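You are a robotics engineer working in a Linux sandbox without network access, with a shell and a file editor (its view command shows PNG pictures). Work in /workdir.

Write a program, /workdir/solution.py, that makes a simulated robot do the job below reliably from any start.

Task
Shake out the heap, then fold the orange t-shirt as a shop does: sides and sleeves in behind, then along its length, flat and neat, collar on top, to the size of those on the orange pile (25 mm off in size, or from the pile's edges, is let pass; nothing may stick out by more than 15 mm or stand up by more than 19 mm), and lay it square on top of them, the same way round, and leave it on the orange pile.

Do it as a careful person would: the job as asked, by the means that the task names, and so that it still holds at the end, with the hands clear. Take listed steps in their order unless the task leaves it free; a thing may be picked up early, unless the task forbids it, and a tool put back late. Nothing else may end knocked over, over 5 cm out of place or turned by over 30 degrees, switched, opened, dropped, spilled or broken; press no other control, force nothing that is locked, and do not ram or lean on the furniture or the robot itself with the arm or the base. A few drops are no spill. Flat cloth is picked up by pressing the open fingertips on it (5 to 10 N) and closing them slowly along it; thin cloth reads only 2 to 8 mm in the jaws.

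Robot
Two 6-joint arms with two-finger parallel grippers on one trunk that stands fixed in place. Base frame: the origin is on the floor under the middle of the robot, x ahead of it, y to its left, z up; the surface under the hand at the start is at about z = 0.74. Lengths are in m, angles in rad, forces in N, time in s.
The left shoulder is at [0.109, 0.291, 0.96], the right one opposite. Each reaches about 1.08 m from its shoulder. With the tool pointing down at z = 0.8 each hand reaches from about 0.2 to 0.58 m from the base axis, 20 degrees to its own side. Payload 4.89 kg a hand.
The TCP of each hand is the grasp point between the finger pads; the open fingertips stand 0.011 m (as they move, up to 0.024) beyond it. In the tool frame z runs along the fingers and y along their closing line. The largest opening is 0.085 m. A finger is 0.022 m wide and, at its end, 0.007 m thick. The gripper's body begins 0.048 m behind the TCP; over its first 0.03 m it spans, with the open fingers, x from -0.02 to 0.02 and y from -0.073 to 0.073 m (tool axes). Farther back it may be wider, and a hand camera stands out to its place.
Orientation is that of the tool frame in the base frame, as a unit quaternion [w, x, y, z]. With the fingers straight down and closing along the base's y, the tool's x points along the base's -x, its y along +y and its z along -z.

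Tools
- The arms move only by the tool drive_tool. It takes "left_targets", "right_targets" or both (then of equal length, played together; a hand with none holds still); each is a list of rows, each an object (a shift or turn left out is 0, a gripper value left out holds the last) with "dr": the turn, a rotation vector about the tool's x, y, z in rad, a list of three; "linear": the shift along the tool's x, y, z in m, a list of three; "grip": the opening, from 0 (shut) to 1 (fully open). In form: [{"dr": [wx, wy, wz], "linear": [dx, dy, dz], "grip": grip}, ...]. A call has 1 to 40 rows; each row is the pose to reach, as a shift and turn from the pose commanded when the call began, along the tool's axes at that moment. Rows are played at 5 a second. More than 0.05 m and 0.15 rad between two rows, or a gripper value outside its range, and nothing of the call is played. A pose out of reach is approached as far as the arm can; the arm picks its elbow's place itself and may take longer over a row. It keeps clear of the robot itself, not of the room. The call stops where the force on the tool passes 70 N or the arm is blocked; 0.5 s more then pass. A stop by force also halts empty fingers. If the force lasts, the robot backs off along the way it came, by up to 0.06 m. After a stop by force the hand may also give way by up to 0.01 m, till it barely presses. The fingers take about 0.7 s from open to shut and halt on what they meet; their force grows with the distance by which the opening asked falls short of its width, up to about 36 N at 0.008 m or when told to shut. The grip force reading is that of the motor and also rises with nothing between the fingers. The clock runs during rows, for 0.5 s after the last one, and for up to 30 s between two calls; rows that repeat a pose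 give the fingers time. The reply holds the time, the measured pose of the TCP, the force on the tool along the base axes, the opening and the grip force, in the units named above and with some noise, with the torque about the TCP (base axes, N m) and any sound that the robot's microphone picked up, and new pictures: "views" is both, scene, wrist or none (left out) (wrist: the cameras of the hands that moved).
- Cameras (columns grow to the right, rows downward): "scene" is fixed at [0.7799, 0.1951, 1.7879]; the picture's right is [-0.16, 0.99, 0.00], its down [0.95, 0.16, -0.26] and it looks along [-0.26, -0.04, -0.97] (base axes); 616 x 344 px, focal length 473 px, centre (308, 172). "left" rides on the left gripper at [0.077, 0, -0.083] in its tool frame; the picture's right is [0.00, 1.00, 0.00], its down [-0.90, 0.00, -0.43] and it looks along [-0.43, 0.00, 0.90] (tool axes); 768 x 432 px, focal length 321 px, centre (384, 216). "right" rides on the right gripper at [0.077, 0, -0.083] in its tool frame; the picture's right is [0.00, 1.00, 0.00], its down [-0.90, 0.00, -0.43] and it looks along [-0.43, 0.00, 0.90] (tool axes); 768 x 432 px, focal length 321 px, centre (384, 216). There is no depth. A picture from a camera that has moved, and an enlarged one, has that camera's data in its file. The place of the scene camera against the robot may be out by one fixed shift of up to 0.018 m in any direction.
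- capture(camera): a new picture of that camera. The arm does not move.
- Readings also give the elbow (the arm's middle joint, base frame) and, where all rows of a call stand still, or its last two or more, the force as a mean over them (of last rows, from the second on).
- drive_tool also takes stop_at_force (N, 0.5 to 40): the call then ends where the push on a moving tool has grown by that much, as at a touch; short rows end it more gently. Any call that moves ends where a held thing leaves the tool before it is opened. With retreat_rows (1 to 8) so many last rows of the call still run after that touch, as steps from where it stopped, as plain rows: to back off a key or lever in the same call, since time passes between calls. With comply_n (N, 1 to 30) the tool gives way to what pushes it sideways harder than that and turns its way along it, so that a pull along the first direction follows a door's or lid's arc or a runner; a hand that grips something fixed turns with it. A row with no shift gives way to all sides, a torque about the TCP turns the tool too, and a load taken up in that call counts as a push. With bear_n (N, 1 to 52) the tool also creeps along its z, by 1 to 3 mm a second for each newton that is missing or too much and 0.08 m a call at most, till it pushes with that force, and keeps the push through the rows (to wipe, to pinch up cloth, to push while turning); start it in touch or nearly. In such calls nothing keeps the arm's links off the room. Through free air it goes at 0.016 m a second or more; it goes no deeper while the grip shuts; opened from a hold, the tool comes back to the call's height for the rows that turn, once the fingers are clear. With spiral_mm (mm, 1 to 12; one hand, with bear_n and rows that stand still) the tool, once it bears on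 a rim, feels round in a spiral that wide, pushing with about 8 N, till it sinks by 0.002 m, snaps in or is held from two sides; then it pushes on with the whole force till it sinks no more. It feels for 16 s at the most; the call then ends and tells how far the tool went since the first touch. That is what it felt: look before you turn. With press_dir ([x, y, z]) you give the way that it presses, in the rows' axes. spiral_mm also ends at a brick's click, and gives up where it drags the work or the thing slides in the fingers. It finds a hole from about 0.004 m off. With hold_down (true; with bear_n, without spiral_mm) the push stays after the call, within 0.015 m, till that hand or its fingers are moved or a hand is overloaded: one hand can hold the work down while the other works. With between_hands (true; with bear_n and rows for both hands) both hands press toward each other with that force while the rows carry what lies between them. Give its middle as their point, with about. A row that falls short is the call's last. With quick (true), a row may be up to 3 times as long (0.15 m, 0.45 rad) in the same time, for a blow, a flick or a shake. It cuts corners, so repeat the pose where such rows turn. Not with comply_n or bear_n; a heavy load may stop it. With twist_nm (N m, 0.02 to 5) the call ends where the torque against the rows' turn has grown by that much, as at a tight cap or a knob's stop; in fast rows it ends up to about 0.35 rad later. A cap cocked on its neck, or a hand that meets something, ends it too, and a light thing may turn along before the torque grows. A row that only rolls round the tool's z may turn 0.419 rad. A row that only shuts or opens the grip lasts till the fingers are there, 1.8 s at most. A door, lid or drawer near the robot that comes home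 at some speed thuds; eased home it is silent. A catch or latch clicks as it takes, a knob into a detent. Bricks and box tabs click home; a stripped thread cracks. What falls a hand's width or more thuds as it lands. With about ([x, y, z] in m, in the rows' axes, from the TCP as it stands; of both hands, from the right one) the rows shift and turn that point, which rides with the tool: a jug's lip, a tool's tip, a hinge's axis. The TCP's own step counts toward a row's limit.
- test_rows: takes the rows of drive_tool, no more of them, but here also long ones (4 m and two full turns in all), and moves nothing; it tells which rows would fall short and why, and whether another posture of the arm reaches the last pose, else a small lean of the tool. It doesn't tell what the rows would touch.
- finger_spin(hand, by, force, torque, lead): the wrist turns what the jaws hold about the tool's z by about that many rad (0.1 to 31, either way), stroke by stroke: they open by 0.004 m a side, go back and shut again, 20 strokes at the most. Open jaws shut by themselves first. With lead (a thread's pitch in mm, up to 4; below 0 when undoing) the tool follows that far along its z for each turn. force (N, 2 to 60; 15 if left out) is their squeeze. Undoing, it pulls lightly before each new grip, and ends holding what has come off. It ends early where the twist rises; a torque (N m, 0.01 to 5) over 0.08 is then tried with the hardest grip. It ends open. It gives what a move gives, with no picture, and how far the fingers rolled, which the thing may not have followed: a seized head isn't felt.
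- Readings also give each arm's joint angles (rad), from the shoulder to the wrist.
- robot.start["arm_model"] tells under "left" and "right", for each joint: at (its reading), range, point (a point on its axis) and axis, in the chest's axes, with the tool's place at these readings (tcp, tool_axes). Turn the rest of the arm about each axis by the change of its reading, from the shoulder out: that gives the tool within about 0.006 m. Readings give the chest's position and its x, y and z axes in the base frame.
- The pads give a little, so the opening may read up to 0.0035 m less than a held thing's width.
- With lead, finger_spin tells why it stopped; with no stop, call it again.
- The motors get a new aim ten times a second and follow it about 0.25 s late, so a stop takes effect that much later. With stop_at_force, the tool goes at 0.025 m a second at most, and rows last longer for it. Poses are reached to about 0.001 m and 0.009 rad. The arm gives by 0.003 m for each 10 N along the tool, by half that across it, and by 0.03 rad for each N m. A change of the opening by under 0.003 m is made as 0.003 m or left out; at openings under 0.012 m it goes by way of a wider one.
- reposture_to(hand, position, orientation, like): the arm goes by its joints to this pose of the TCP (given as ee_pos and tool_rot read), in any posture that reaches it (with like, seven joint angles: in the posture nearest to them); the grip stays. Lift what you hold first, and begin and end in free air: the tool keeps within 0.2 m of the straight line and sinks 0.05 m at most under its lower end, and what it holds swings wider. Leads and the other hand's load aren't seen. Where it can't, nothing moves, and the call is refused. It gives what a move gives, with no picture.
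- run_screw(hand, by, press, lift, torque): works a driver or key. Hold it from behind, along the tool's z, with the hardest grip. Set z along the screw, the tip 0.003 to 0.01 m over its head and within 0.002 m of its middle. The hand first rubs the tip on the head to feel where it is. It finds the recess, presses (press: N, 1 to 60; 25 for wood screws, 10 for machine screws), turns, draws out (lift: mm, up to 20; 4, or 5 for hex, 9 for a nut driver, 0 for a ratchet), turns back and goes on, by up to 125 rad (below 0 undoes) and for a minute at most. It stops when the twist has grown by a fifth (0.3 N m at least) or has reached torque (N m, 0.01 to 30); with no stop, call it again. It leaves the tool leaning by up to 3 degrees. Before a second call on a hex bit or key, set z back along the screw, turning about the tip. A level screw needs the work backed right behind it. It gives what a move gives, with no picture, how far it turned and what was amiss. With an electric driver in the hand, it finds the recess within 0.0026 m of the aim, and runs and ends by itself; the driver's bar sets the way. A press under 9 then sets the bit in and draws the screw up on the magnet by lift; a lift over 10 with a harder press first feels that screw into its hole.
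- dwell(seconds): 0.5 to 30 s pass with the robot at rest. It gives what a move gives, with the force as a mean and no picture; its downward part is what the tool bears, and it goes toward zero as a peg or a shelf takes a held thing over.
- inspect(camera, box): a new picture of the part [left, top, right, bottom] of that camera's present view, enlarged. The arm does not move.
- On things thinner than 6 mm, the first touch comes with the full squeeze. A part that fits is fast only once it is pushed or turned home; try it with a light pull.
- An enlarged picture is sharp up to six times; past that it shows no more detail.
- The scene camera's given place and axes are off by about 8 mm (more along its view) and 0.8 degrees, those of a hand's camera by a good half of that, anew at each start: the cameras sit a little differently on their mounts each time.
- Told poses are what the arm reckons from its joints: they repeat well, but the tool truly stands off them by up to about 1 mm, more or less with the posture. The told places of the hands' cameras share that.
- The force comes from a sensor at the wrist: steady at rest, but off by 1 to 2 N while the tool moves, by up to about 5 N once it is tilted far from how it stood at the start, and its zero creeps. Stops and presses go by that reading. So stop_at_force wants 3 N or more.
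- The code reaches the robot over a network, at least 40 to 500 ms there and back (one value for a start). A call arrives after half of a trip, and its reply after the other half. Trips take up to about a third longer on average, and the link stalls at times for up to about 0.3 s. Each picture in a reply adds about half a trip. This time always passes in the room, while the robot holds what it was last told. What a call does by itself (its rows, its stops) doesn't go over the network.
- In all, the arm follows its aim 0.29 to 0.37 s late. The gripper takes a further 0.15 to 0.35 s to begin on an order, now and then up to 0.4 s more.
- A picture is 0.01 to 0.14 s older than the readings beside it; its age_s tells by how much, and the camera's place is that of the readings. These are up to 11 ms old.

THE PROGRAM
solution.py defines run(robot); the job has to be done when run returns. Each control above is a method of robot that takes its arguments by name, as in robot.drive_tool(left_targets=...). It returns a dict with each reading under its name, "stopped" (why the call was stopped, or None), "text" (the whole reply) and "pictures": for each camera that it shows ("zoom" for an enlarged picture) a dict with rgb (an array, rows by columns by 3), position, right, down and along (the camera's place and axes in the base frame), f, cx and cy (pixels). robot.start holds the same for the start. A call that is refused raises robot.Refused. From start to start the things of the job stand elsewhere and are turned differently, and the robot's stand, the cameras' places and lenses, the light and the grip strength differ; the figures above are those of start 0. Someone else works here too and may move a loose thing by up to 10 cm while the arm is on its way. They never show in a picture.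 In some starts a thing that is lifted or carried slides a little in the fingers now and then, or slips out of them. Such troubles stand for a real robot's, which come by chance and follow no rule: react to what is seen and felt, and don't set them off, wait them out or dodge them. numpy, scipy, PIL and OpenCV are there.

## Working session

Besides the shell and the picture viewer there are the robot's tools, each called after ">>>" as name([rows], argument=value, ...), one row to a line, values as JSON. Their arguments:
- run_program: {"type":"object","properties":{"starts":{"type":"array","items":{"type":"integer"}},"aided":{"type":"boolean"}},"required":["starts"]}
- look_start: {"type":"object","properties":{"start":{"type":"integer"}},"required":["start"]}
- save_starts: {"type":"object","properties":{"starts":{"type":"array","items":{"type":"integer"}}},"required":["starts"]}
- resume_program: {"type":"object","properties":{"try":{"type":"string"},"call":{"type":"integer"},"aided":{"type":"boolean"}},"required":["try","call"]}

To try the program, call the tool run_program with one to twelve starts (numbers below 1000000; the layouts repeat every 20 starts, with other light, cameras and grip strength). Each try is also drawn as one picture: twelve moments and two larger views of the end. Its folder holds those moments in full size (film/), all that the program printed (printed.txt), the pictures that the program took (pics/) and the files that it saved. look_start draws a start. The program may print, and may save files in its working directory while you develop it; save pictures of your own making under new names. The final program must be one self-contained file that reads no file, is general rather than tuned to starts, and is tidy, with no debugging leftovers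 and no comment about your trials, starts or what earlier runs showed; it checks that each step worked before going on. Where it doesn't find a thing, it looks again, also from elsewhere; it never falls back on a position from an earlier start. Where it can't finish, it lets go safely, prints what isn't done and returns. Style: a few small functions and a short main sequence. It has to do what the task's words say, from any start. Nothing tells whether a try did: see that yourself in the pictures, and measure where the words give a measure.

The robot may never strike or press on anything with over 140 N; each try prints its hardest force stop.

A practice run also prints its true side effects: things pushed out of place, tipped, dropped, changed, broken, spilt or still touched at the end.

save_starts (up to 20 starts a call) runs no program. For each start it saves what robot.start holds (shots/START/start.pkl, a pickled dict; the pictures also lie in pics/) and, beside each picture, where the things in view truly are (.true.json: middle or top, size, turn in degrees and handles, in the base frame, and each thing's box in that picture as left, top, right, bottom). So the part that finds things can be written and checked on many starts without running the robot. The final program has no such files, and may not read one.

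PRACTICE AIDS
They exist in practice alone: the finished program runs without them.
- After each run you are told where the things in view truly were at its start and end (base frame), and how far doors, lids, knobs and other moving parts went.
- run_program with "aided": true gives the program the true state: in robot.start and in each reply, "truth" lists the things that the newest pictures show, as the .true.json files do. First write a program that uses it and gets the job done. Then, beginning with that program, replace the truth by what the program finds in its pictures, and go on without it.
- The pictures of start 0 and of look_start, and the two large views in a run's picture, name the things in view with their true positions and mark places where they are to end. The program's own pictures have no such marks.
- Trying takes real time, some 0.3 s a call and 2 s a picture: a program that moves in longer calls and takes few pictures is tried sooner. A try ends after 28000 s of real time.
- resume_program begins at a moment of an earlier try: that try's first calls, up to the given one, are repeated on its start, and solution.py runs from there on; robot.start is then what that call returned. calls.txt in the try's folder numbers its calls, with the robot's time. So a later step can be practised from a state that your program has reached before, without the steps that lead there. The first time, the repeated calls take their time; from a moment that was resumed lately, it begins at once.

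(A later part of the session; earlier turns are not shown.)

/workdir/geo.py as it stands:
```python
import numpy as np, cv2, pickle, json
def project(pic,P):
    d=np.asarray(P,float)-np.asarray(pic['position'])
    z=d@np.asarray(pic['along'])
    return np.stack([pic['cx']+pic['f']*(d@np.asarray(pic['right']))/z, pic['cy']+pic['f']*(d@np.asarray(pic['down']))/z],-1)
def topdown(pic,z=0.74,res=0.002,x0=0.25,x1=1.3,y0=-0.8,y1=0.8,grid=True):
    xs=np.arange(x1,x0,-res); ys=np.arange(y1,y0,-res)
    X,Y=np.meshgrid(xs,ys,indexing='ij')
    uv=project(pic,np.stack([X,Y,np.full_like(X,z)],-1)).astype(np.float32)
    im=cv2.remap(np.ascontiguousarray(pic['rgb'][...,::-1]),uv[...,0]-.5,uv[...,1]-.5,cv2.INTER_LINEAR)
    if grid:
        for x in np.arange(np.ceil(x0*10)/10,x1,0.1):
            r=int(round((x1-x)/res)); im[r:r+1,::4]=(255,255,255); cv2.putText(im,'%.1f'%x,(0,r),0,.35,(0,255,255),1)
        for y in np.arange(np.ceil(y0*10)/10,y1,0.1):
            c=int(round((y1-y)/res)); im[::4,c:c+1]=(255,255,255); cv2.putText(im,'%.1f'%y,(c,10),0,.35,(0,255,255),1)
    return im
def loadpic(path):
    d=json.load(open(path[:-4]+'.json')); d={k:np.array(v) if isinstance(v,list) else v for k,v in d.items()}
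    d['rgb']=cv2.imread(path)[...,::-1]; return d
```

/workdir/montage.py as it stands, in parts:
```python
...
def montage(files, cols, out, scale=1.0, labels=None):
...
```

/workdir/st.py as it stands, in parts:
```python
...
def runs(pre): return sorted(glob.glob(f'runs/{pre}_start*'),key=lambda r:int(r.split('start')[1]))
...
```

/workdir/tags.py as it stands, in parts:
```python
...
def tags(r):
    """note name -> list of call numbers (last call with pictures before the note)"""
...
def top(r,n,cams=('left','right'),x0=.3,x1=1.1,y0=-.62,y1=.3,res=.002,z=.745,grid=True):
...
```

```bash
cd /workdir && for s in 27 31 35 36 37 7 11 15 16 17 20 23; do echo "== $s"; grep -E "^# (variant|TROUB|taut|diag|strip \[|front|keys|pile|hang )" runs/009_start$s/log.txt | cut -c1-170; done
```

```text
== 27
# variant 0.59560.561 {'style': 1, 'span': 0.13, 'pull': 2, 'over': 0.008, 'exp': 0}
# pile [0.58  0.341] -83.666 0.75
# hang right length 0.424
# hang right length 0.745
# diag 1.0 135.408 1 True [0.374 0.222]
# keys ['left_ft_force', 'left_mean force', 'left_finger_force', 'right_ft_force', 'right_mean force', 'right_finger_force']
# taut 0.611 [0.0, 0.5, 0.8, 0.6, 0.8, 1.8, 2.0, 3.0]
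# front [ 0.774 -0.481] 94.676
# keys ['left_ft_force', 'left_mean force', 'left_finger_force', 'right_ft_force', 'right_mean force', 'right_finger_force']
# taut 0.612 [0.0, 0.1, 0.5, 0.3, 0.4, 0.3, 0.5, 0.9, 0.1, 0.0, 0.3, 1.1]
# front [ 0.575 -0.5  ] 86.567
# keys ['left_ft_force', 'left_mean force', 'left_finger_force', 'right_ft_force', 'right_mean force', 'right_finger_force']
# taut 0.585 [0.0, 0.4, 1.0, 1.4, 2.2]
# front [ 0.584 -0.497] 86.739
# strip [0.279 0.279 0.279] 0.003 90.795
# keys ['left_ft_force', 'left_mean force', 'left_finger_force', 'right_ft_force', 'right_mean force', 'right_finger_force']
# taut 0.155 [0.0, 0.3, 0.2, 0.3, 0.5, 0.5, 0.9, 1.0, 1.4, 2.0]
== 31
# variant 0.47090.855 {'style': 2, 'span': 0.13, 'pull': 4, 'over': 0.02, 'exp': 1}
# pile [0.562 0.33 ] -88.545 0.726
# hang right length 0.421
# hang right length 0.745
# diag 1.0 135.513 1 True [0.356 0.242]
# keys ['left_ft_force', 'left_mean force', 'left_finger_force', 'right_ft_force', 'right_mean force', 'right_finger_force']
# taut 0.594 [0.0, 0.2, 0.5, 0.8, 0.7, 1.9, 2.6, 3.2, 4.4]
# front [ 0.737 -0.484] 86.575
# keys ['left_ft_force', 'left_mean force', 'left_finger_force', 'right_ft_force', 'right_mean force', 'right_finger_force']
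# taut 0.622 [0.0, 0.2, 0.5, 0.3, 0.6, 0.3, 0.4, 0.6, 0.9, 1.5, 1.7, 2.0]
# front [ 0.588 -0.472] 91.935
# keys ['left_ft_force', 'left_mean force', 'left_finger_force', 'right_ft_force', 'right_mean force', 'right_finger_force']
# taut 0.612 [0.0, 0.4, 0.6, 0.9, 1.2, 1.4, 1.6, 2.5, 3.3, 4.0, 5.0]
# front [ 0.634 -0.458] 96.702
# strip [0.288 0.286 0.283] 0.006 93.373
# keys ['left_ft_force', 'left_mean force', 'left_finger_force', 'right_ft_force', 'right_mean force', 'right_finger_force']
# taut 0.154 [0.0, 0.1, 0.2, 0.1, 0.7, 0.9, 1.4, 2.3, 3.3, 3.9, 4.6]
== 35
# variant 0.61430.406 {'style': 0, 'span': 0.15, 'pull': 4, 'over': 0.008, 'exp': 0, 'ajar': 0.05}
# pile [0.571 0.219] -95.533 0.696
# hang right length 0.433
# hang right length 0.745
# diag 1.0 133.149 1 True [0.353 0.149]
# keys ['left_ft_force', 'left_mean force', 'left_finger_force', 'right_ft_force', 'right_mean force', 'right_finger_force']
# taut 0.598 [0.0, 0.3, 0.6, 0.8, 1.0, 1.7, 2.5, 3.6, 4.5]
# front [ 0.757 -0.486] 90.0
# keys ['left_ft_force', 'left_mean force', 'left_finger_force', 'right_ft_force', 'right_mean force', 'right_finger_force']
# taut 0.631 [0.3, 0.5, 0.2, 0.3, 0.2, 0.4, 0.1, 0.0, 0.3, 0.8, 0.8, 0.7]
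# front [ 0.518 -0.508] 88.871
# keys ['left_ft_force', 'left_mean force', 'left_finger_force', 'right_ft_force', 'right_mean force', 'right_finger_force']
# taut 0.631 [0.0, 0.4, 0.7, 0.8, 0.9, 1.2, 1.2, 1.4, 2.0, 2.6, 2.9, 3.2]
# front [ 0.503 -0.506] 78.792
# strip [0.291 0.281 0.273] -0.003 91.526
# keys ['left_ft_force', 'left_mean force', 'left_finger_force', 'right_ft_force', 'right_mean force', 'right_finger_force']
# taut 0.178 [0.0, 0.2, 0.4, 0.7, 0.9, 0.9, 1.4, 1.7, 2.3, 3.3, 3.7, 4.3]
== 36
# variant 0.52890.580 {'style': 1, 'span': 0.15, 'pull': 2, 'over': 0.02, 'exp': 1}
# pile [0.578 0.358] -94.448 0.738
# hang right length 0.436
# hang right length 0.745
# diag 0.963 135.569 1 True [0.38  0.246]
# keys ['left_ft_force', 'left_mean force', 'left_finger_force', 'right_ft_force', 'right_mean force', 'right_finger_force']
# taut 0.579 [0.0, 0.4, 0.5, 1.2, 1.6, 2.6]
# front [ 0.739 -0.489] 86.361
# keys ['left_ft_force', 'left_mean force', 'left_finger_force', 'right_ft_force', 'right_mean force', 'right_finger_force']
# taut 0.619 [0.0, 0.4, 0.2, 0.3, 0.4, 0.5, 0.5, 0.6, 0.8, 0.9, 1.0, 1.4]
# front [ 0.579 -0.484] 91.404
# keys ['left_ft_force', 'left_mean force', 'left_finger_force', 'right_ft_force', 'right_mean force', 'right_finger_force']
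# taut 0.604 [0.0, 0.2, 0.5, 0.6, 1.0, 1.1, 1.4, 1.8, 2.3]
# front [ 0.591 -0.483] 87.351
# strip [0.284 0.284 0.283] 0.01 89.702
# keys ['left_ft_force', 'left_mean force', 'left_finger_force', 'right_ft_force', 'right_mean force', 'right_finger_force']
# taut 0.174 [0.1, 0.1, 0.1, 0.0, 0.2, 0.1, 0.6, 1.2, 1.8, 2.0]
== 37
# variant 0.59340.458 {'style': 2, 'span': 0.13, 'pull': 2, 'over': 0.008, 'exp': 0, 'ajar': 0.05}
# pile [0.558 0.269] -90.512 0.827
# hang right length 0.424
# hang right length 0.745
# diag 1.0 134.509 1 True [0.387 0.187]
# keys ['left_ft_force', 'left_mean force', 'left_finger_force', 'right_ft_force', 'right_mean force', 'right_finger_force']
# taut 0.604 [0.0, 0.2, 0.2, 0.5, 1.0, 1.6, 2.4]
# front [ 0.743 -0.543] 88.328
# keys ['left_ft_force', 'left_mean force', 'left_finger_force', 'right_ft_force', 'right_mean force', 'right_finger_force']
# taut 0.621 [0.0, 0.2, 0.5, 0.2, 0.5, 0.4, 0.5, 0.6, 0.7, 1.3, 1.6, 2.3]
# front [ 0.575 -0.54 ] 89.294
# keys ['left_ft_force', 'left_mean force', 'left_finger_force', 'right_ft_force', 'right_mean force', 'right_finger_force']
# taut 0.59 [0.0, 0.3, 0.7, 0.6, 1.6, 2.0]
# front [ 0.587 -0.535] 89.15
# strip [0.275 0.267 0.26 ] -0.009 92.052
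# keys ['left_ft_force', 'left_mean force', 'left_finger_force', 'right_ft_force', 'right_mean force', 'right_finger_force']
# taut 0.144 [0.0, 0.1, 0.8, 0.9, 0.9, 1.5, 2.3]
== 7
# variant 0.55021.004 {'style': 1, 'span': 0.13, 'pull': 4, 'over': 0.02, 'exp': 1, 'ajar': 0.05}
# pile [0.566 0.345] -83.675 0.964
# hang right length 0.418
# hang right length 0.745
# diag 1.0 137.735 1 True [0.352 0.249]
# keys ['left_ft_force', 'left_mean force', 'left_finger_force', 'right_ft_force', 'right_mean force', 'right_finger_force']
# TROUBLE Trouble('stopped in row 4 (right hand): the held thing left the tool; the commanded pose is now the measured one')
== 11
# variant 0.47690.204 {'style': 0, 'span': 0.13, 'pull': 2, 'over': 0.02, 'exp': 1}
# pile [0.556 0.329] -88.658 0.798
# hang right length 0.415
# hang right length 0.745
# diag 0.963 134.618 1 True [0.384 0.234]
# keys ['left_ft_force', 'left_mean force', 'left_finger_force', 'right_ft_force', 'right_mean force', 'right_finger_force']
# taut 0.602 [0.0, 0.6, 0.6, 0.5, 0.8, 1.4, 2.3]
# front [ 0.737 -0.487] 86.323
# keys ['left_ft_force', 'left_mean force', 'left_finger_force', 'right_ft_force', 'right_mean force', 'right_finger_force']
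# taut 0.628 [0.0, 0.3, 0.4, 0.5, 0.8, 0.5, 0.6, 0.6, 1.0, 0.9, 0.6, 1.1]
# front [ 0.583 -0.485] 91.369
# keys ['left_ft_force', 'left_mean force', 'left_finger_force', 'right_ft_force', 'right_mean force', 'right_finger_force']
# taut 0.6 [0.0, 0.2, 0.6, 0.7, 1.3, 2.0, 2.2]
# front [ 0.608 -0.487] 92.991
# strip [0.288 0.28  0.274] 0.003 92.47
# keys ['left_ft_force', 'left_mean force', 'left_finger_force', 'right_ft_force', 'right_mean force', 'right_finger_force']
# taut 0.147 [0.0, 0.3, 0.5, 0.4, 0.7, 1.5, 1.8, 2.5]
== 15
# variant 0.51320.283 {'style': 2, 'span': 0.15, 'pull': 2, 'over': 0.02, 'exp': 0}
# pile [0.573 0.217] -95.505 0.823
# hang right length 0.406
# hang right length 0.745
# diag 0.961 133.463 1 True [0.387 0.135]
# keys ['left_ft_force', 'left_mean force', 'left_finger_force', 'right_ft_force', 'right_mean force', 'right_finger_force']
# taut 0.605 [0.2, 0.0, 0.5, 0.6, 1.1, 1.6, 2.3]
# front [ 0.755 -0.506] 88.389
# keys ['left_ft_force', 'left_mean force', 'left_finger_force', 'right_ft_force', 'right_mean force', 'right_finger_force']
# taut 0.622 [0.1, 0.0, 0.1, 0.1, 0.3, 0.4, 0.4, 0.6, 0.8, 0.8, 0.7, 1.2]
# front [ 0.524 -0.504] 88.843
# keys ['left_ft_force', 'left_mean force', 'left_finger_force', 'right_ft_force', 'right_mean force', 'right_finger_force']
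# taut 0.619 [0.0, 0.2, 0.4, 0.2, 0.3, 0.5, 0.2, 0.1, 0.3, 0.2, 0.4, 0.7]
# front [ 0.526 -0.509] 84.424
# strip [0.287 0.279 0.272] -0.005 90.097
# keys ['left_ft_force', 'left_mean force', 'left_finger_force', 'right_ft_force', 'right_mean force', 'right_finger_force']
# taut 0.18 [0.0, 0.1, 0.1, 0.4, 0.3, 0.5, 0.3, 0.4, 0.9, 1.2, 1.3, 1.8]
== 16
# variant 0.58520.440 {'style': 1, 'span': 0.13, 'pull': 4, 'over': 0.008, 'exp': 0}
# pile [0.576 0.355] -93.763 0.714
# hang right length 0.43
# hang right length 0.745
# diag 1.0 129.977 1 True [0.401 0.219]
# keys ['left_ft_force', 'left_mean force', 'left_finger_force', 'right_ft_force', 'right_mean force', 'right_finger_force']
# taut 0.633 [0.0, 0.1, 0.3, 0.5, 0.8, 1.6, 2.2, 2.9, 3.8, 4.2]
# front [ 0.726 -0.46 ] 83.459
# keys ['left_ft_force', 'left_mean force', 'left_finger_force', 'right_ft_force', 'right_mean force', 'right_finger_force']
# taut 0.628 [0.1, 0.1, 0.1, 0.0, 0.3, 0.3, 0.3, 0.4, 0.3, 0.5, 0.6, 0.8]
# front [ 0.583 -0.478] 87.424
# keys ['left_ft_force', 'left_mean force', 'left_finger_force', 'right_ft_force', 'right_mean force', 'right_finger_force']
# taut 0.606 [0.0, 0.4, 0.6, 0.6, 0.8, 0.5, 0.6, 0.6, 0.9, 1.1, 1.6, 1.7]
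# front [ 0.583 -0.489] 84.103
# strip [0.29  0.276 0.265] 0.0 89.638
# keys ['left_ft_force', 'left_mean force', 'left_finger_force', 'right_ft_force', 'right_mean force', 'right_finger_force']
# taut 0.152 [0.1, 0.0, 0.1, 0.3, 0.6, 1.0, 1.7, 2.5, 3.3, 4.0]
== 17
# variant 0.59880.967 {'style': 2, 'span': 0.15, 'pull': 4, 'over': 0.008, 'exp': 1}
# pile [0.548 0.255] -90.755 0.899
# hang right length 0.433
# hang right length 0.745
# diag 0.944 134.422 1 True [0.389 0.191]
# keys ['left_ft_force', 'left_mean force', 'left_finger_force', 'right_ft_force', 'right_mean force', 'right_finger_force']
# taut 0.611 [0.0, 0.4, 0.8, 0.8, 1.1, 1.7, 2.5, 3.4, 4.8]
# front [ 0.762 -0.437] 90.137
# keys ['left_ft_force', 'left_mean force', 'left_finger_force', 'right_ft_force', 'right_mean force', 'right_finger_force']
# taut 0.63 [0.2, 0.1, 0.0, 0.0, 0.4, 0.5, 0.8, 0.9, 0.5, 0.7, 0.8, 1.1]
# front [ 0.494 -0.468] 87.109
# keys ['left_ft_force', 'left_mean force', 'left_finger_force', 'right_ft_force', 'right_mean force', 'right_finger_force']
# taut 0.617 [0.0, 0.2, 0.2, 0.6, 0.5, 0.5, 0.8, 1.0, 1.2, 1.3, 1.9, 2.4]
# front [ 0.486 -0.462] 79.391
# strip [0.276 0.264 0.253] 0.002 93.422
# keys ['left_ft_force', 'left_mean force', 'left_finger_force', 'right_ft_force', 'right_mean force', 'right_finger_force']
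# taut 0.176 [0.0, 0.2, 0.2, 0.5, 0.8, 1.4, 1.4, 1.9, 2.4, 3.2, 4.2]
== 20
# variant 0.55100.796 {'style': 1, 'span': 0.13, 'pull': 3, 'over': 0.014, 'exp': 0}
# pile [0.599 0.323] -96.528 0.714
# hang right length 0.49
# hang left length 0.694
# diag 0.738 74.614 1 False [0.654 0.1  ]
# hang right length 0.745
# diag 0.69 274.912 -1 False [ 0.645 -0.51 ]
# TROUBLE Trouble('dev time limit')
== 23
# variant 0.64290.260 {'style': 1, 'span': 0.13, 'pull': 3, 'over': 0.014, 'exp': 1}
# pile [0.577 0.227] -81.96 0.714
# hang right length 0.541
# hang left length 0.619
# hang right length 0.661
# hang left length 0.655
# hang right length 0.745
# diag 0.674 116.653 1 False [0.452 0.144]
# hang right length 0.745
# diag 0.843 138.121 1 True [0.38 0.12]
# keys ['left_ft_force', 'left_mean force', 'left_finger_force', 'right_ft_force', 'right_mean force', 'right_finger_force']
# taut 0.63 [0.0, 0.4, 0.6, 0.7, 0.9, 0.7, 1.2, 1.7, 2.6, 3.2]
# front [ 0.756 -0.438] 91.292
# keys ['left_ft_force', 'left_mean force', 'left_finger_force', 'right_ft_force', 'right_mean force', 'right_finger_force']
# taut 0.632 [0.2, 0.1, 0.0, 0.7, 0.4, 0.5, 0.6, 0.6, 0.8, 0.9, 0.7, 0.7]
# front [ 0.572 -0.475] 91.474
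# keys ['left_ft_force', 'left_mean force', 'left_finger_force', 'right_ft_force', 'right_mean force', 'right_finger_force']
# taut 0.638 [0.0, 0.0, 0.4, 0.6, 0.5, 0.8, 0.6, 0.4, 0.5, 0.5, 0.7, 0.6]
# front [ 0.562 -0.491] 86.686
# strip [0.283 0.279 0.276] -0.006 88.444
# keys ['left_ft_force', 'left_mean force', 'left_finger_force', 'right_ft_force', 'right_mean force', 'right_finger_force']
# taut 0.159 [0.1, 0.3, 0.1, 0.0, 0.3, 0.5, 0.4, 0.4, 1.1, 1.5, 2.2, 3.0]
```

```bash
cd /workdir && cat > fin.py <<'E'
import sys
from tags import *
# python fin.py RUN starts|all [final|after]
ims=[];lab=[]; tag=sys.argv[3] if len(sys.argv)>3 else 'final'
for r in runs(sys.argv[1]):
    s=r.split('start')[1]
    if len(sys.argv)>2 and sys.argv[2]!='all' and s not in sys.argv[2].split(','): continue
    T,own=tags(r)
    if tag not in T: continue
    n=T[tag][-1]; m=T[tag+' side'][-1]
    pl=[l for l in open(r+'/log.txt') if l.startswith('# pile')][-1].replace('[',' ').replace(']',' ').split()
    c=np.array(pl[2:4],float); a=np.radians(float(pl[4])+270)
    res=.0013; x1,y1=c+.26
    im=top(r,n,cams=('left',),x0=x1-.52,x1=x1,y0=y1-.52,y1=y1,res=res,z=.80,grid=False)
    ax=np.array([[np.sin(a),-np.cos(a)],[np.cos(a),np.sin(a)]])
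    for mg,col in((0,(0,255,0)),):
        box=c+np.array([[1,1],[1,-1],[-1,-1],[-1,1]])*[.143+mg,.186+mg]@ax
        cv2.polylines(im,[np.int32(np.stack([(y1-box[:,1])/res,(x1-box[:,0])/res],1))],True,col,1)
    side=cv2.imread(f'{r}/pics/{m:03d}_right.png')[::-1,::-1]; side=cv2.resize(side[130:330,170:600],(400,186))
    ims.append(np.vstack([im[:400,:400],side])); lab.append(s+' top '+own.get(n,'top ?').split('top')[-1].split()[0])
montage(ims,5 if len(ims)>8 else 4,'v/a.png',labels=lab)
E
python fin.py 009 all final
```

```text
(no output)
```

View /workdir/v/a.png

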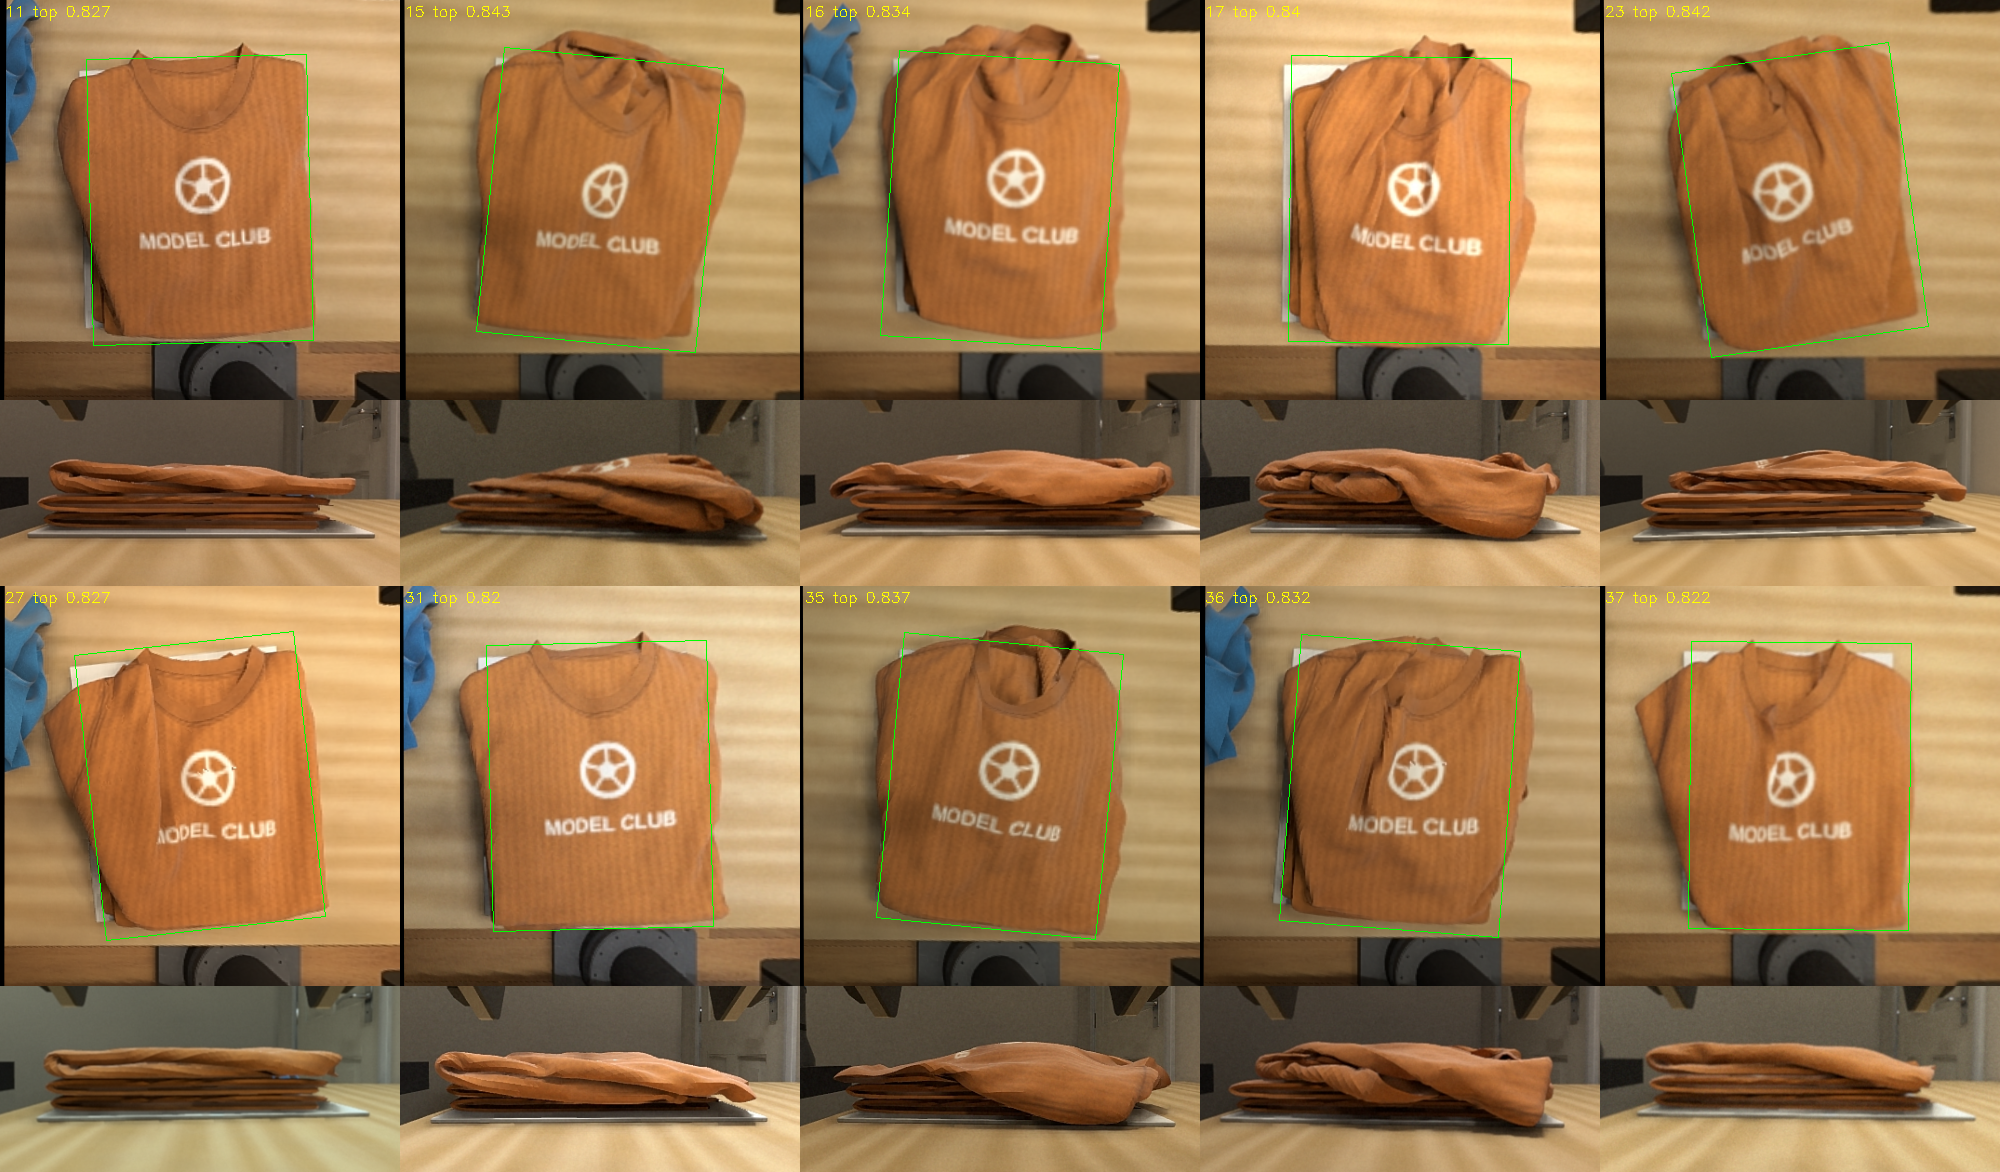

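```bash
cd /workdir && cat > strips.py <<'E'
import sys
from tags import *
# python strips.py RUN starts|all tag index cols
ims=[];lab=[]
for r in runs(sys.argv[1]):
    s=r.split('start')[1]
    if sys.argv[2]!='all' and s not in sys.argv[2].split(','): continue
    T,own=tags(r)
    for spec in sys.argv[4:]:
        t,i=spec.split(':'); L=T.get(t.replace('_',' '),[]); i=int(i)
        if i>=len(L) or i<-len(L): continue
        ims.append(top(r,L[i],x0=.33,x1=float(os.environ.get('X1',.85)),y0=-.58,y1=.3,res=float(os.environ.get('RES',.0018)),grid=False)); lab.append(s+' '+t+' '+own.get(L[i],'top ?').split('top')[-1].split()[0])
montage(ims,int(sys.argv[3]),'v/a.png',labels=lab)
E
python strips.py 009 all 4 strip:0
```

```text
(no output)
```

View /workdir/v/a.png

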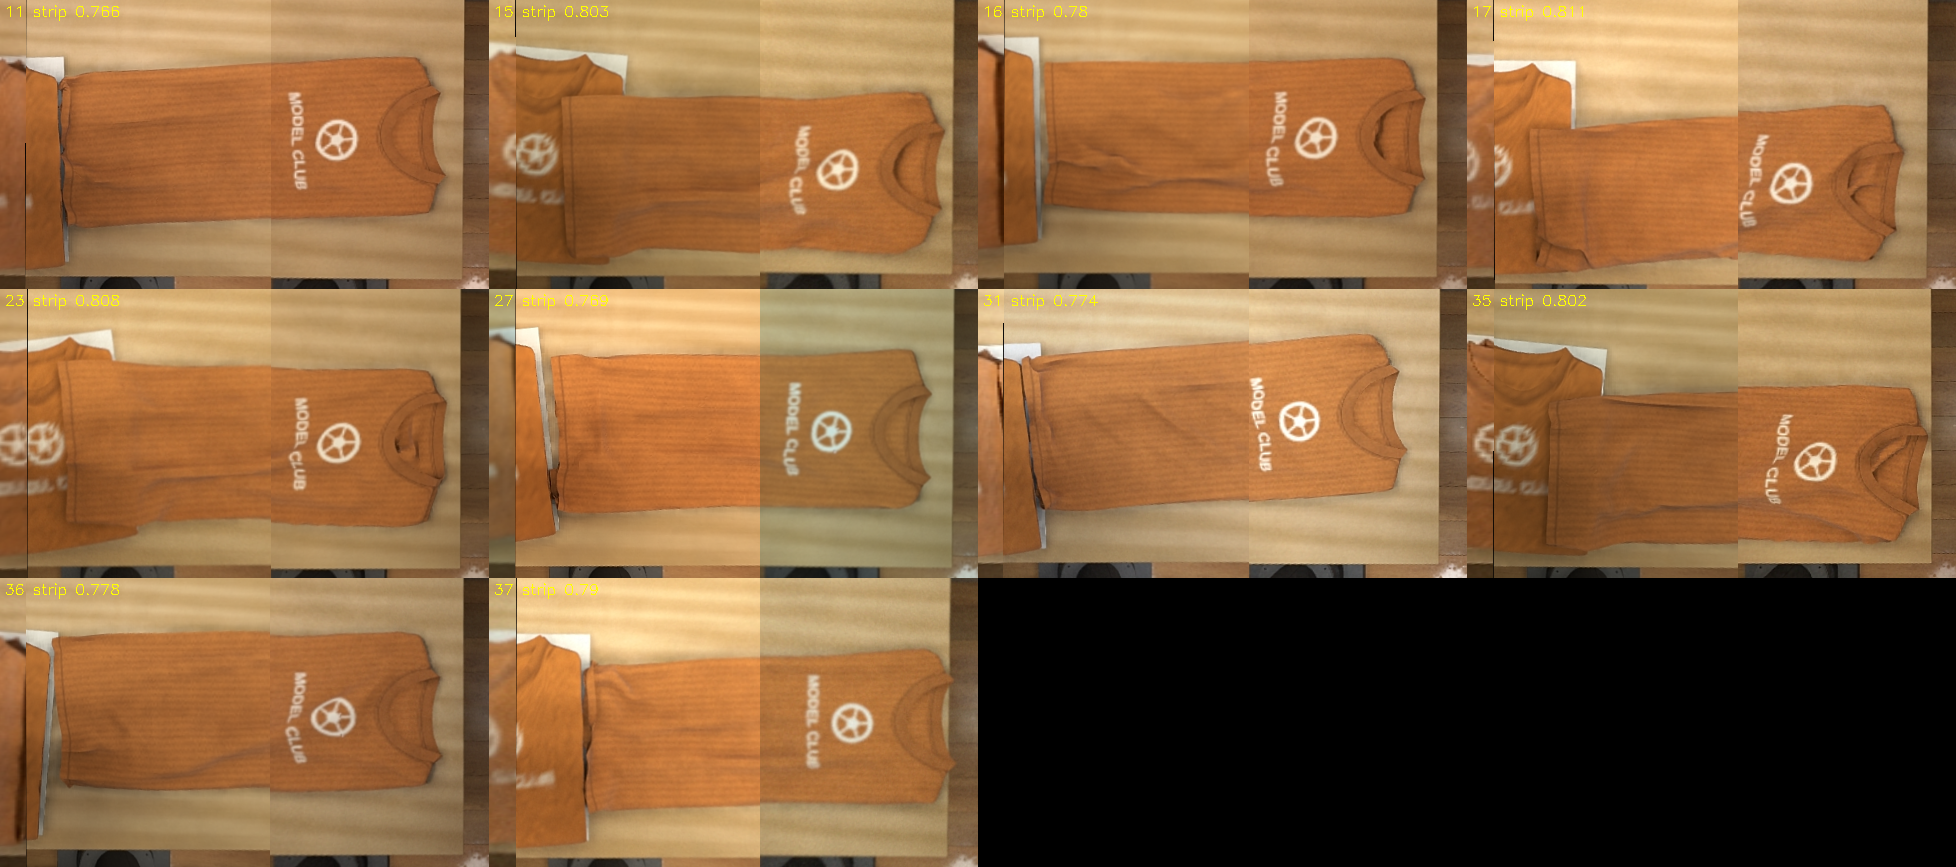

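```bash
cd /workdir && python tags.py 009 11,31,27,16,36,15 5 packet_hangs:0:scene:.52 over_pile:0:scene:.52 over_pile:0:left:.52 over_pile:0:right:.52 packet_laid:0:scene:.52
```

```text
(no output)
```

View /workdir/v/a.png

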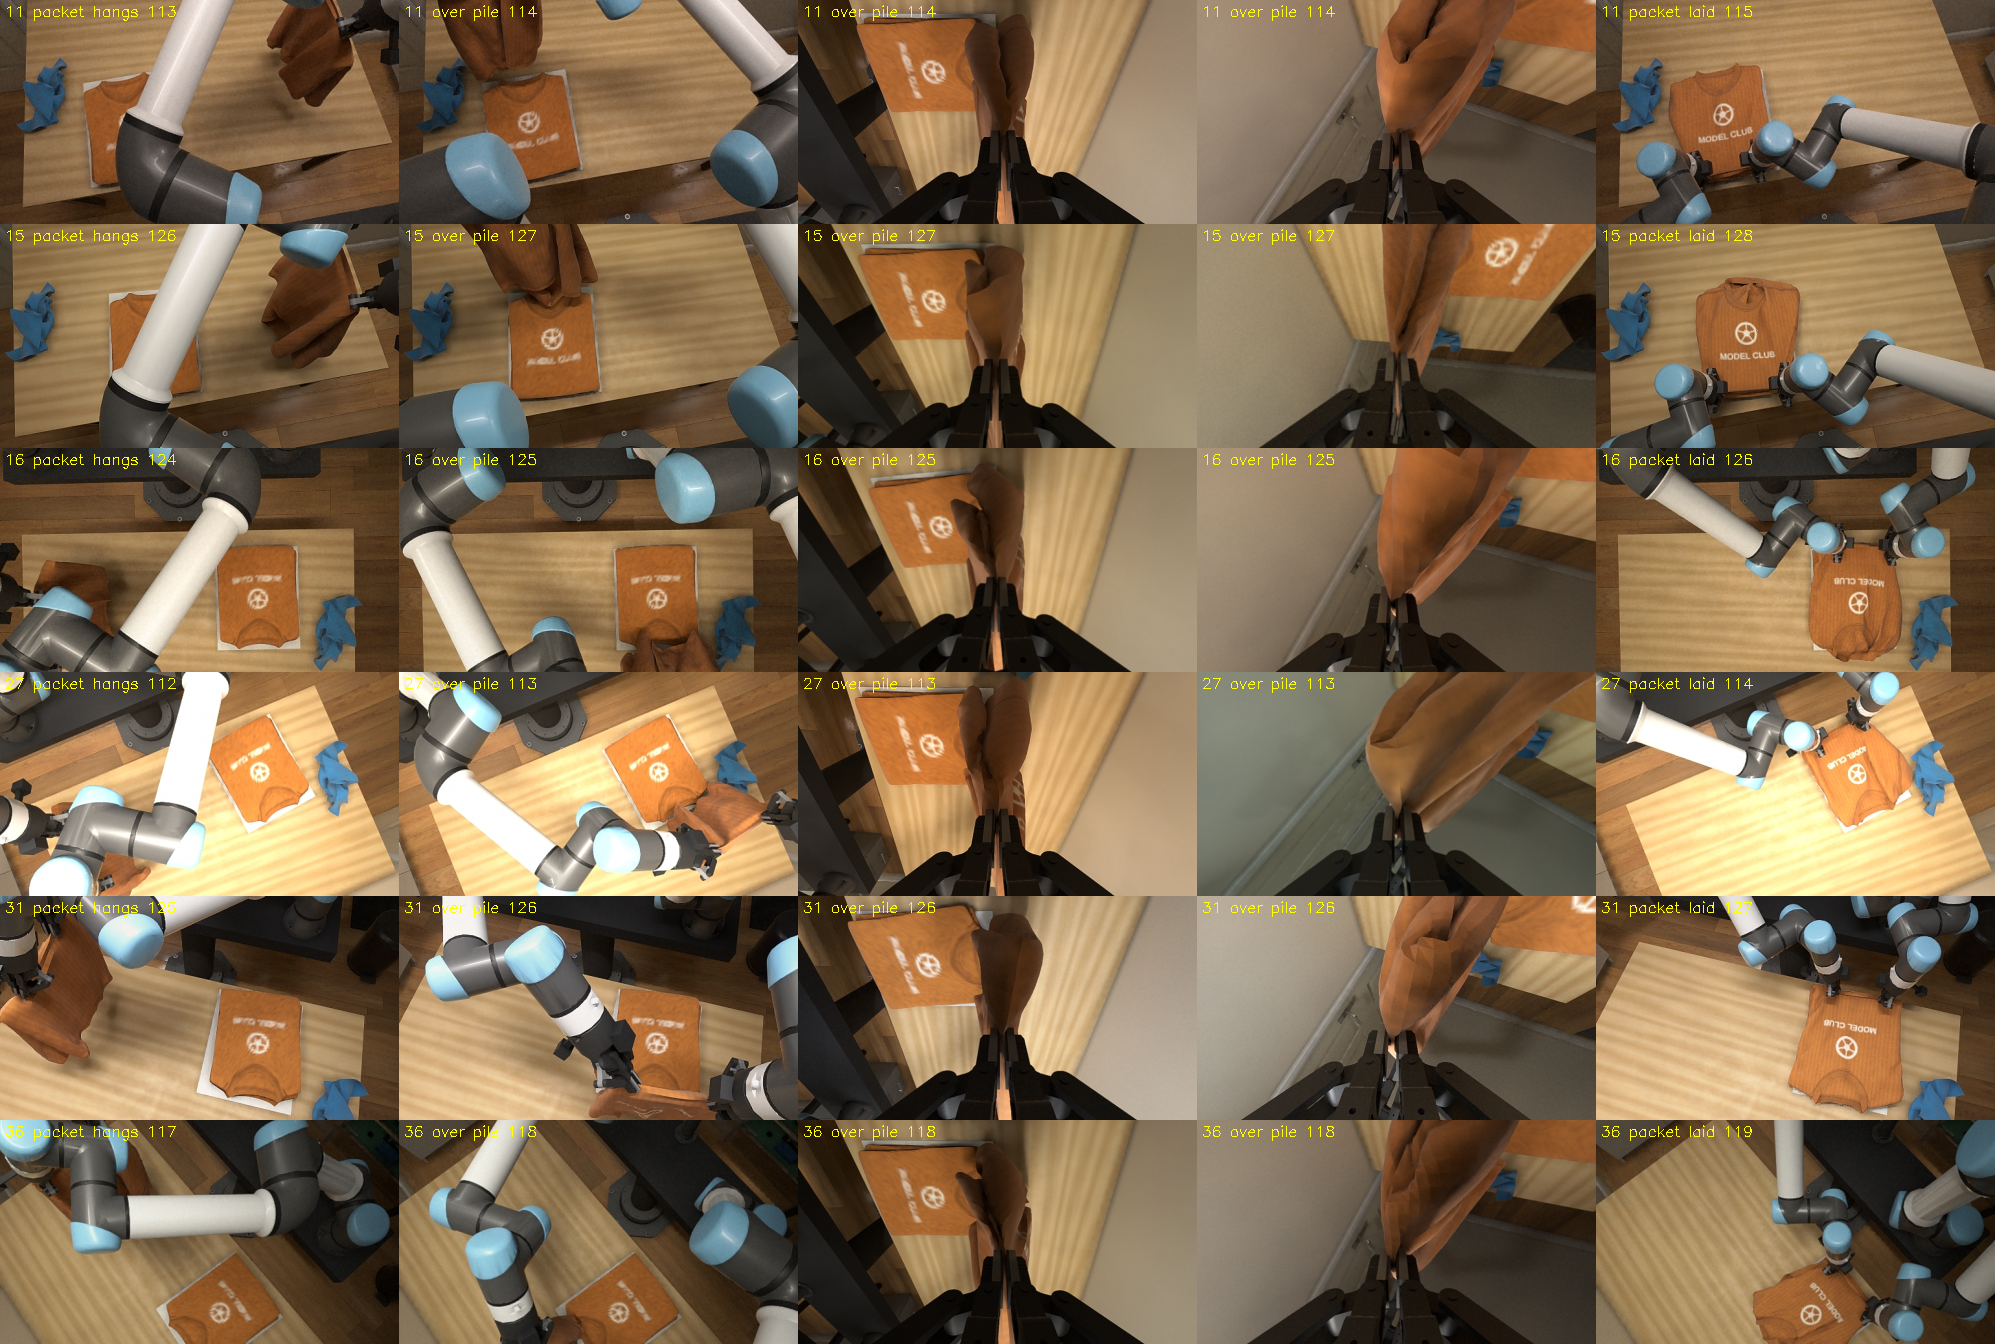

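```bash
cd /workdir && cat > own.py <<'E'
import sys,ast
from tags import *
for r in runs(sys.argv[1]):
    s=r.split('start')[1]
    if sys.argv[2]!='all' and s not in sys.argv[2].split(','): continue
    T,own=tags(r); print('==',s)
    for spec in sys.argv[3:]:
        t,i=(spec+':-1').split(':')[:2]; L=T.get(t.replace('_',' '),[])
        if not L or L[int(i)] not in own: continue
        l=own[L[int(i)]]; c=np.array(ast.literal_eval(l[4:l.index('neck')].strip())); nk=np.array(ast.literal_eval(l[l.index('neck')+4:l.index('top')].strip()))
        d=lambda a,b: round(float(np.linalg.norm(a-b)),3)
        print('%-14s'%t,'hem',d(c[0],c[1]),'sleeves',d(c[2],c[3]),'sl-neck',d(c[2],nk),d(c[3],nk),np.int32(c*1000).tolist(),np.int32(nk*1000).tolist(),l.split('top')[1].split()[0])
E
python own.py 009 all strip packet_hangs over_pile packet_laid final after
```

```text
== 7
== 11
strip          hem 0.118 sleeves 0.107 sl-neck 0.139 0.147 [[643, 181, 742], [525, 174, 742], [664, -337, 742], [558, -322, 745]] [603, -462, 742] 0.766
packet_hangs   hem 0.183 sleeves 0.091 sl-neck 0.092 0.077 [[736, -185, 858], [555, -198, 883], [584, -199, 903], [665, -214, 865]] [605, -229, 819] 1.191
over_pile      hem 0.163 sleeves 0.089 sl-neck 0.099 0.083 [[713, 463, 850], [719, 304, 887], [742, 324, 903], [736, 397, 853]] [787, 342, 817] 1.191
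packet_laid    hem 0.193 sleeves 0.112 sl-neck 0.097 0.082 [[673, 480, 781], [653, 289, 801], [649, 313, 796], [702, 411, 786]] [742, 339, 785] 0.827
final          hem 0.193 sleeves 0.112 sl-neck 0.097 0.082 [[673, 480, 781], [653, 289, 801], [649, 313, 796], [702, 411, 786]] [742, 339, 785] 0.827
after          hem 0.196 sleeves 0.111 sl-neck 0.094 0.084 [[674, 480, 780], [655, 286, 798], [650, 314, 792], [702, 412, 786]] [741, 338, 784] 0.825
== 15
strip          hem 0.067 sleeves 0.071 sl-neck 0.148 0.145 [[577, 127, 787], [510, 122, 787], [575, -348, 741], [504, -348, 745]] [535, -490, 742] 0.803
packet_hangs   hem 0.194 sleeves 0.198 sl-neck 0.199 0.141 [[610, -173, 895], [424, -156, 844], [423, -191, 836], [600, -253, 900]] [569, -313, 776] 1.191
over_pile      hem 0.167 sleeves 0.199 sl-neck 0.194 0.139 [[714, 261, 885], [678, 103, 844], [719, 75, 837], [790, 252, 894]] [836, 214, 769] 1.191
packet_laid    hem 0.18 sleeves 0.187 sl-neck 0.17 0.105 [[630, 293, 799], [654, 115, 789], [694, 69, 786], [684, 251, 828]] [772, 220, 779] 0.843
final          hem 0.18 sleeves 0.187 sl-neck 0.17 0.105 [[630, 293, 799], [654, 115, 789], [694, 69, 786], [684, 251, 828]] [772, 220, 779] 0.843
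after          hem 0.181 sleeves 0.184 sl-neck 0.173 0.1 [[632, 293, 797], [654, 114, 788], [695, 68, 786], [688, 250, 812]] [775, 221, 772] 0.836
== 16
strip          hem 0.089 sleeves 0.073 sl-neck 0.151 0.142 [[651, 150, 742], [562, 144, 742], [645, -349, 741], [573, -350, 755]] [591, -490, 742] 0.78
packet_hangs   hem 0.143 sleeves 0.144 sl-neck 0.149 0.188 [[646, -156, 889], [508, -183, 913], [563, -197, 898], [696, -169, 849]] [561, -272, 769] 1.191
over_pile      hem 0.147 sleeves 0.167 sl-neck 0.137 0.184 [[725, 380, 880], [748, 239, 915], [775, 282, 887], [724, 435, 843]] [824, 304, 761] 1.191
packet_laid    hem 0.149 sleeves 0.161 sl-neck 0.14 0.154 [[664, 387, 788], [634, 241, 790], [669, 279, 790], [710, 435, 786]] [805, 314, 787] 0.834
final          hem 0.149 sleeves 0.161 sl-neck 0.14 0.154 [[664, 387, 788], [634, 241, 790], [669, 279, 790], [710, 435, 786]] [805, 314, 787] 0.834
after          hem 0.148 sleeves 0.164 sl-neck 0.143 0.155 [[666, 386, 787], [635, 241, 789], [667, 276, 786], [709, 435, 786]] [805, 313, 787] 0.83
== 17
strip          hem 0.054 sleeves 0.081 sl-neck 0.172 0.134 [[495, 145, 789], [451, 176, 787], [588, -317, 741], [509, -332, 745]] [503, -466, 742] 0.811
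packet_hangs   hem 0.109 sleeves 0.125 sl-neck 0.117 0.166 [[484, -156, 920], [384, -122, 892], [466, -172, 848], [582, -139, 816]] [483, -268, 783] 1.187
over_pile      hem 0.099 sleeves 0.122 sl-neck 0.11 0.16 [[720, 217, 920], [660, 143, 893], [727, 201, 846], [688, 312, 815]] [812, 218, 779] 1.189
packet_laid    hem 0.097 sleeves 0.135 sl-neck 0.09 0.129 [[606, 224, 787], [568, 136, 801], [682, 180, 789], [697, 314, 786]] [768, 206, 785] 0.84
final          hem 0.097 sleeves 0.135 sl-neck 0.09 0.129 [[606, 224, 787], [568, 136, 801], [682, 180, 789], [697, 314, 786]] [768, 206, 785] 0.84
after          hem 0.098 sleeves 0.134 sl-neck 0.086 0.127 [[606, 225, 787], [568, 136, 800], [681, 181, 787], [697, 314, 787]] [763, 206, 787] 0.84
== 20
== 23
strip          hem 0.093 sleeves 0.065 sl-neck 0.136 0.177 [[645, 157, 787], [555, 134, 787], [614, -354, 742], [570, -309, 759]] [577, -485, 743] 0.808
packet_hangs   hem 0.204 sleeves 0.125 sl-neck 0.131 0.13 [[666, -191, 887], [467, -168, 848], [531, -200, 819], [597, -253, 911]] [632, -278, 788] 1.19
over_pile      hem 0.188 sleeves 0.142 sl-neck 0.154 0.129 [[707, 323, 881], [718, 137, 853], [742, 178, 820], [781, 286, 904]] [774, 324, 781] 1.193
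packet_laid    hem 0.199 sleeves 0.125 sl-neck 0.147 0.121 [[638, 328, 787], [729, 151, 792], [760, 191, 783], [672, 276, 809]] [765, 336, 759] 0.842
final          hem 0.199 sleeves 0.125 sl-neck 0.147 0.121 [[638, 328, 787], [729, 151, 792], [760, 191, 783], [672, 276, 809]] [765, 336, 759] 0.842
after          hem 0.2 sleeves 0.129 sl-neck 0.147 0.116 [[638, 328, 787], [730, 151, 791], [761, 191, 783], [672, 283, 800]] [766, 336, 758] 0.834
== 27
strip          hem 0.125 sleeves 0.104 sl-neck 0.145 0.122 [[640, 173, 742], [516, 190, 748], [649, -327, 741], [545, -334, 747]] [576, -452, 742] 0.769
packet_hangs   hem 0.225 sleeves 0.157 sl-neck 0.092 0.138 [[739, -207, 852], [514, -218, 853], [592, -219, 930], [727, -220, 850]] [591, -238, 840] 1.192
over_pile      hem 0.185 sleeves 0.169 sl-neck 0.111 0.176 [[723, 499, 842], [762, 319, 861], [777, 357, 940], [748, 489, 838]] [838, 338, 849] 1.199
packet_laid    hem 0.251 sleeves 0.174 sl-neck 0.113 0.178 [[672, 515, 751], [703, 273, 811], [636, 351, 790], [701, 510, 763]] [748, 340, 787] 0.827
final          hem 0.251 sleeves 0.174 sl-neck 0.113 0.178 [[672, 515, 751], [703, 273, 811], [636, 351, 790], [701, 510, 763]] [748, 340, 787] 0.827
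after          hem 0.246 sleeves 0.174 sl-neck 0.11 0.177 [[672, 516, 750], [707, 278, 800], [637, 351, 790], [701, 510, 762]] [747, 341, 787] 0.824
== 31
strip          hem 0.106 sleeves 0.102 sl-neck 0.127 0.144 [[656, 199, 759], [551, 192, 749], [673, -317, 741], [573, -299, 745]] [623, -434, 742] 0.774
packet_hangs   hem 0.167 sleeves 0.08 sl-neck 0.082 0.101 [[721, -179, 886], [555, -164, 894], [601, -177, 889], [671, -202, 919]] [635, -215, 825] 1.196
over_pile      hem 0.124 sleeves 0.055 sl-neck 0.077 0.099 [[745, 413, 873], [728, 292, 894], [756, 324, 887], [771, 373, 906]] [776, 336, 814] 1.187
packet_laid    hem 0.165 sleeves 0.072 sl-neck 0.085 0.101 [[665, 421, 797], [651, 257, 788], [665, 302, 788], [648, 372, 792]] [741, 337, 774] 0.82
final          hem 0.165 sleeves 0.072 sl-neck 0.085 0.101 [[665, 421, 797], [651, 257, 788], [665, 302, 788], [648, 372, 792]] [741, 337, 774] 0.82
after          hem 0.166 sleeves 0.073 sl-neck 0.085 0.101 [[664, 423, 796], [655, 257, 787], [665, 302, 787], [648, 373, 792]] [741, 338, 776] 0.821
== 35
strip          hem 0.05 sleeves 0.064 sl-neck 0.155 0.134 [[539, 111, 790], [492, 127, 787], [571, -352, 741], [509, -363, 753]] [514, -496, 742] 0.802
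packet_hangs   hem 0.169 sleeves 0.133 sl-neck 0.154 0.153 [[630, -226, 908], [463, -219, 882], [482, -236, 905], [613, -247, 883]] [523, -304, 773] 1.191
over_pile      hem 0.186 sleeves 0.167 sl-neck 0.161 0.17 [[747, 311, 896], [746, 125, 884], [769, 134, 905], [763, 297, 867]] [824, 179, 761] 1.189
packet_laid    hem 0.208 sleeves 0.168 sl-neck 0.147 0.176 [[661, 317, 787], [652, 110, 800], [657, 150, 809], [694, 313, 789]] [797, 172, 770] 0.837
final          hem 0.208 sleeves 0.168 sl-neck 0.147 0.176 [[661, 317, 787], [652, 110, 800], [657, 150, 809], [694, 313, 789]] [797, 172, 770] 0.837
after          hem 0.209 sleeves 0.168 sl-neck 0.142 0.178 [[661, 317, 787], [654, 108, 796], [661, 150, 802], [693, 314, 789]] [797, 171, 765] 0.833
== 36
strip          hem 0.122 sleeves 0.1 sl-neck 0.15 0.149 [[671, 171, 742], [549, 174, 742], [667, -337, 741], [570, -313, 748]] [583, -461, 742] 0.778
packet_hangs   hem 0.186 sleeves 0.099 sl-neck 0.087 0.139 [[678, -162, 869], [492, -153, 871], [567, -183, 838], [660, -195, 869]] [557, -264, 807] 1.19
over_pile      hem 0.138 sleeves 0.109 sl-neck 0.067 0.144 [[719, 401, 864], [709, 264, 872], [749, 298, 833], [744, 404, 859]] [809, 288, 804] 1.193
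packet_laid    hem 0.165 sleeves 0.117 sl-neck 0.036 0.139 [[672, 405, 787], [658, 241, 790], [733, 295, 786], [701, 406, 802]] [765, 286, 772] 0.832
final          hem 0.165 sleeves 0.117 sl-neck 0.036 0.139 [[672, 405, 787], [658, 241, 790], [733, 295, 786], [701, 406, 802]] [765, 286, 772] 0.832
after          hem 0.17 sleeves 0.121 sl-neck 0.035 0.141 [[674, 407, 787], [658, 238, 791], [732, 292, 786], [701, 408, 802]] [762, 285, 769] 0.83
== 37
strip          hem 0.122 sleeves 0.117 sl-neck 0.132 0.135 [[627, 121, 758], [511, 84, 759], [637, -381, 741], [520, -384, 745]] [585, -502, 742] 0.79
packet_hangs   hem 0.189 sleeves 0.059 sl-neck 0.081 0.067 [[687, -249, 876], [498, -252, 882], [578, -261, 905], [629, -260, 875]] [587, -280, 827] 1.193
over_pile      hem 0.169 sleeves 0.132 sl-neck 0.079 0.124 [[710, 390, 847], [749, 230, 884], [782, 255, 904], [743, 361, 836]] [806, 255, 829] 1.194
packet_laid    hem 0.237 sleeves 0.166 sl-neck 0.087 0.143 [[664, 424, 779], [656, 188, 793], [649, 250, 790], [706, 406, 781]] [734, 266, 787] 0.822
final          hem 0.237 sleeves 0.166 sl-neck 0.087 0.143 [[664, 424, 779], [656, 188, 793], [649, 250, 790], [706, 406, 781]] [734, 266, 787] 0.822
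after          hem 0.237 sleeves 0.165 sl-neck 0.085 0.144 [[664, 424, 779], [659, 187, 792], [650, 252, 790], [707, 407, 781]] [734, 266, 787] 0.821
```

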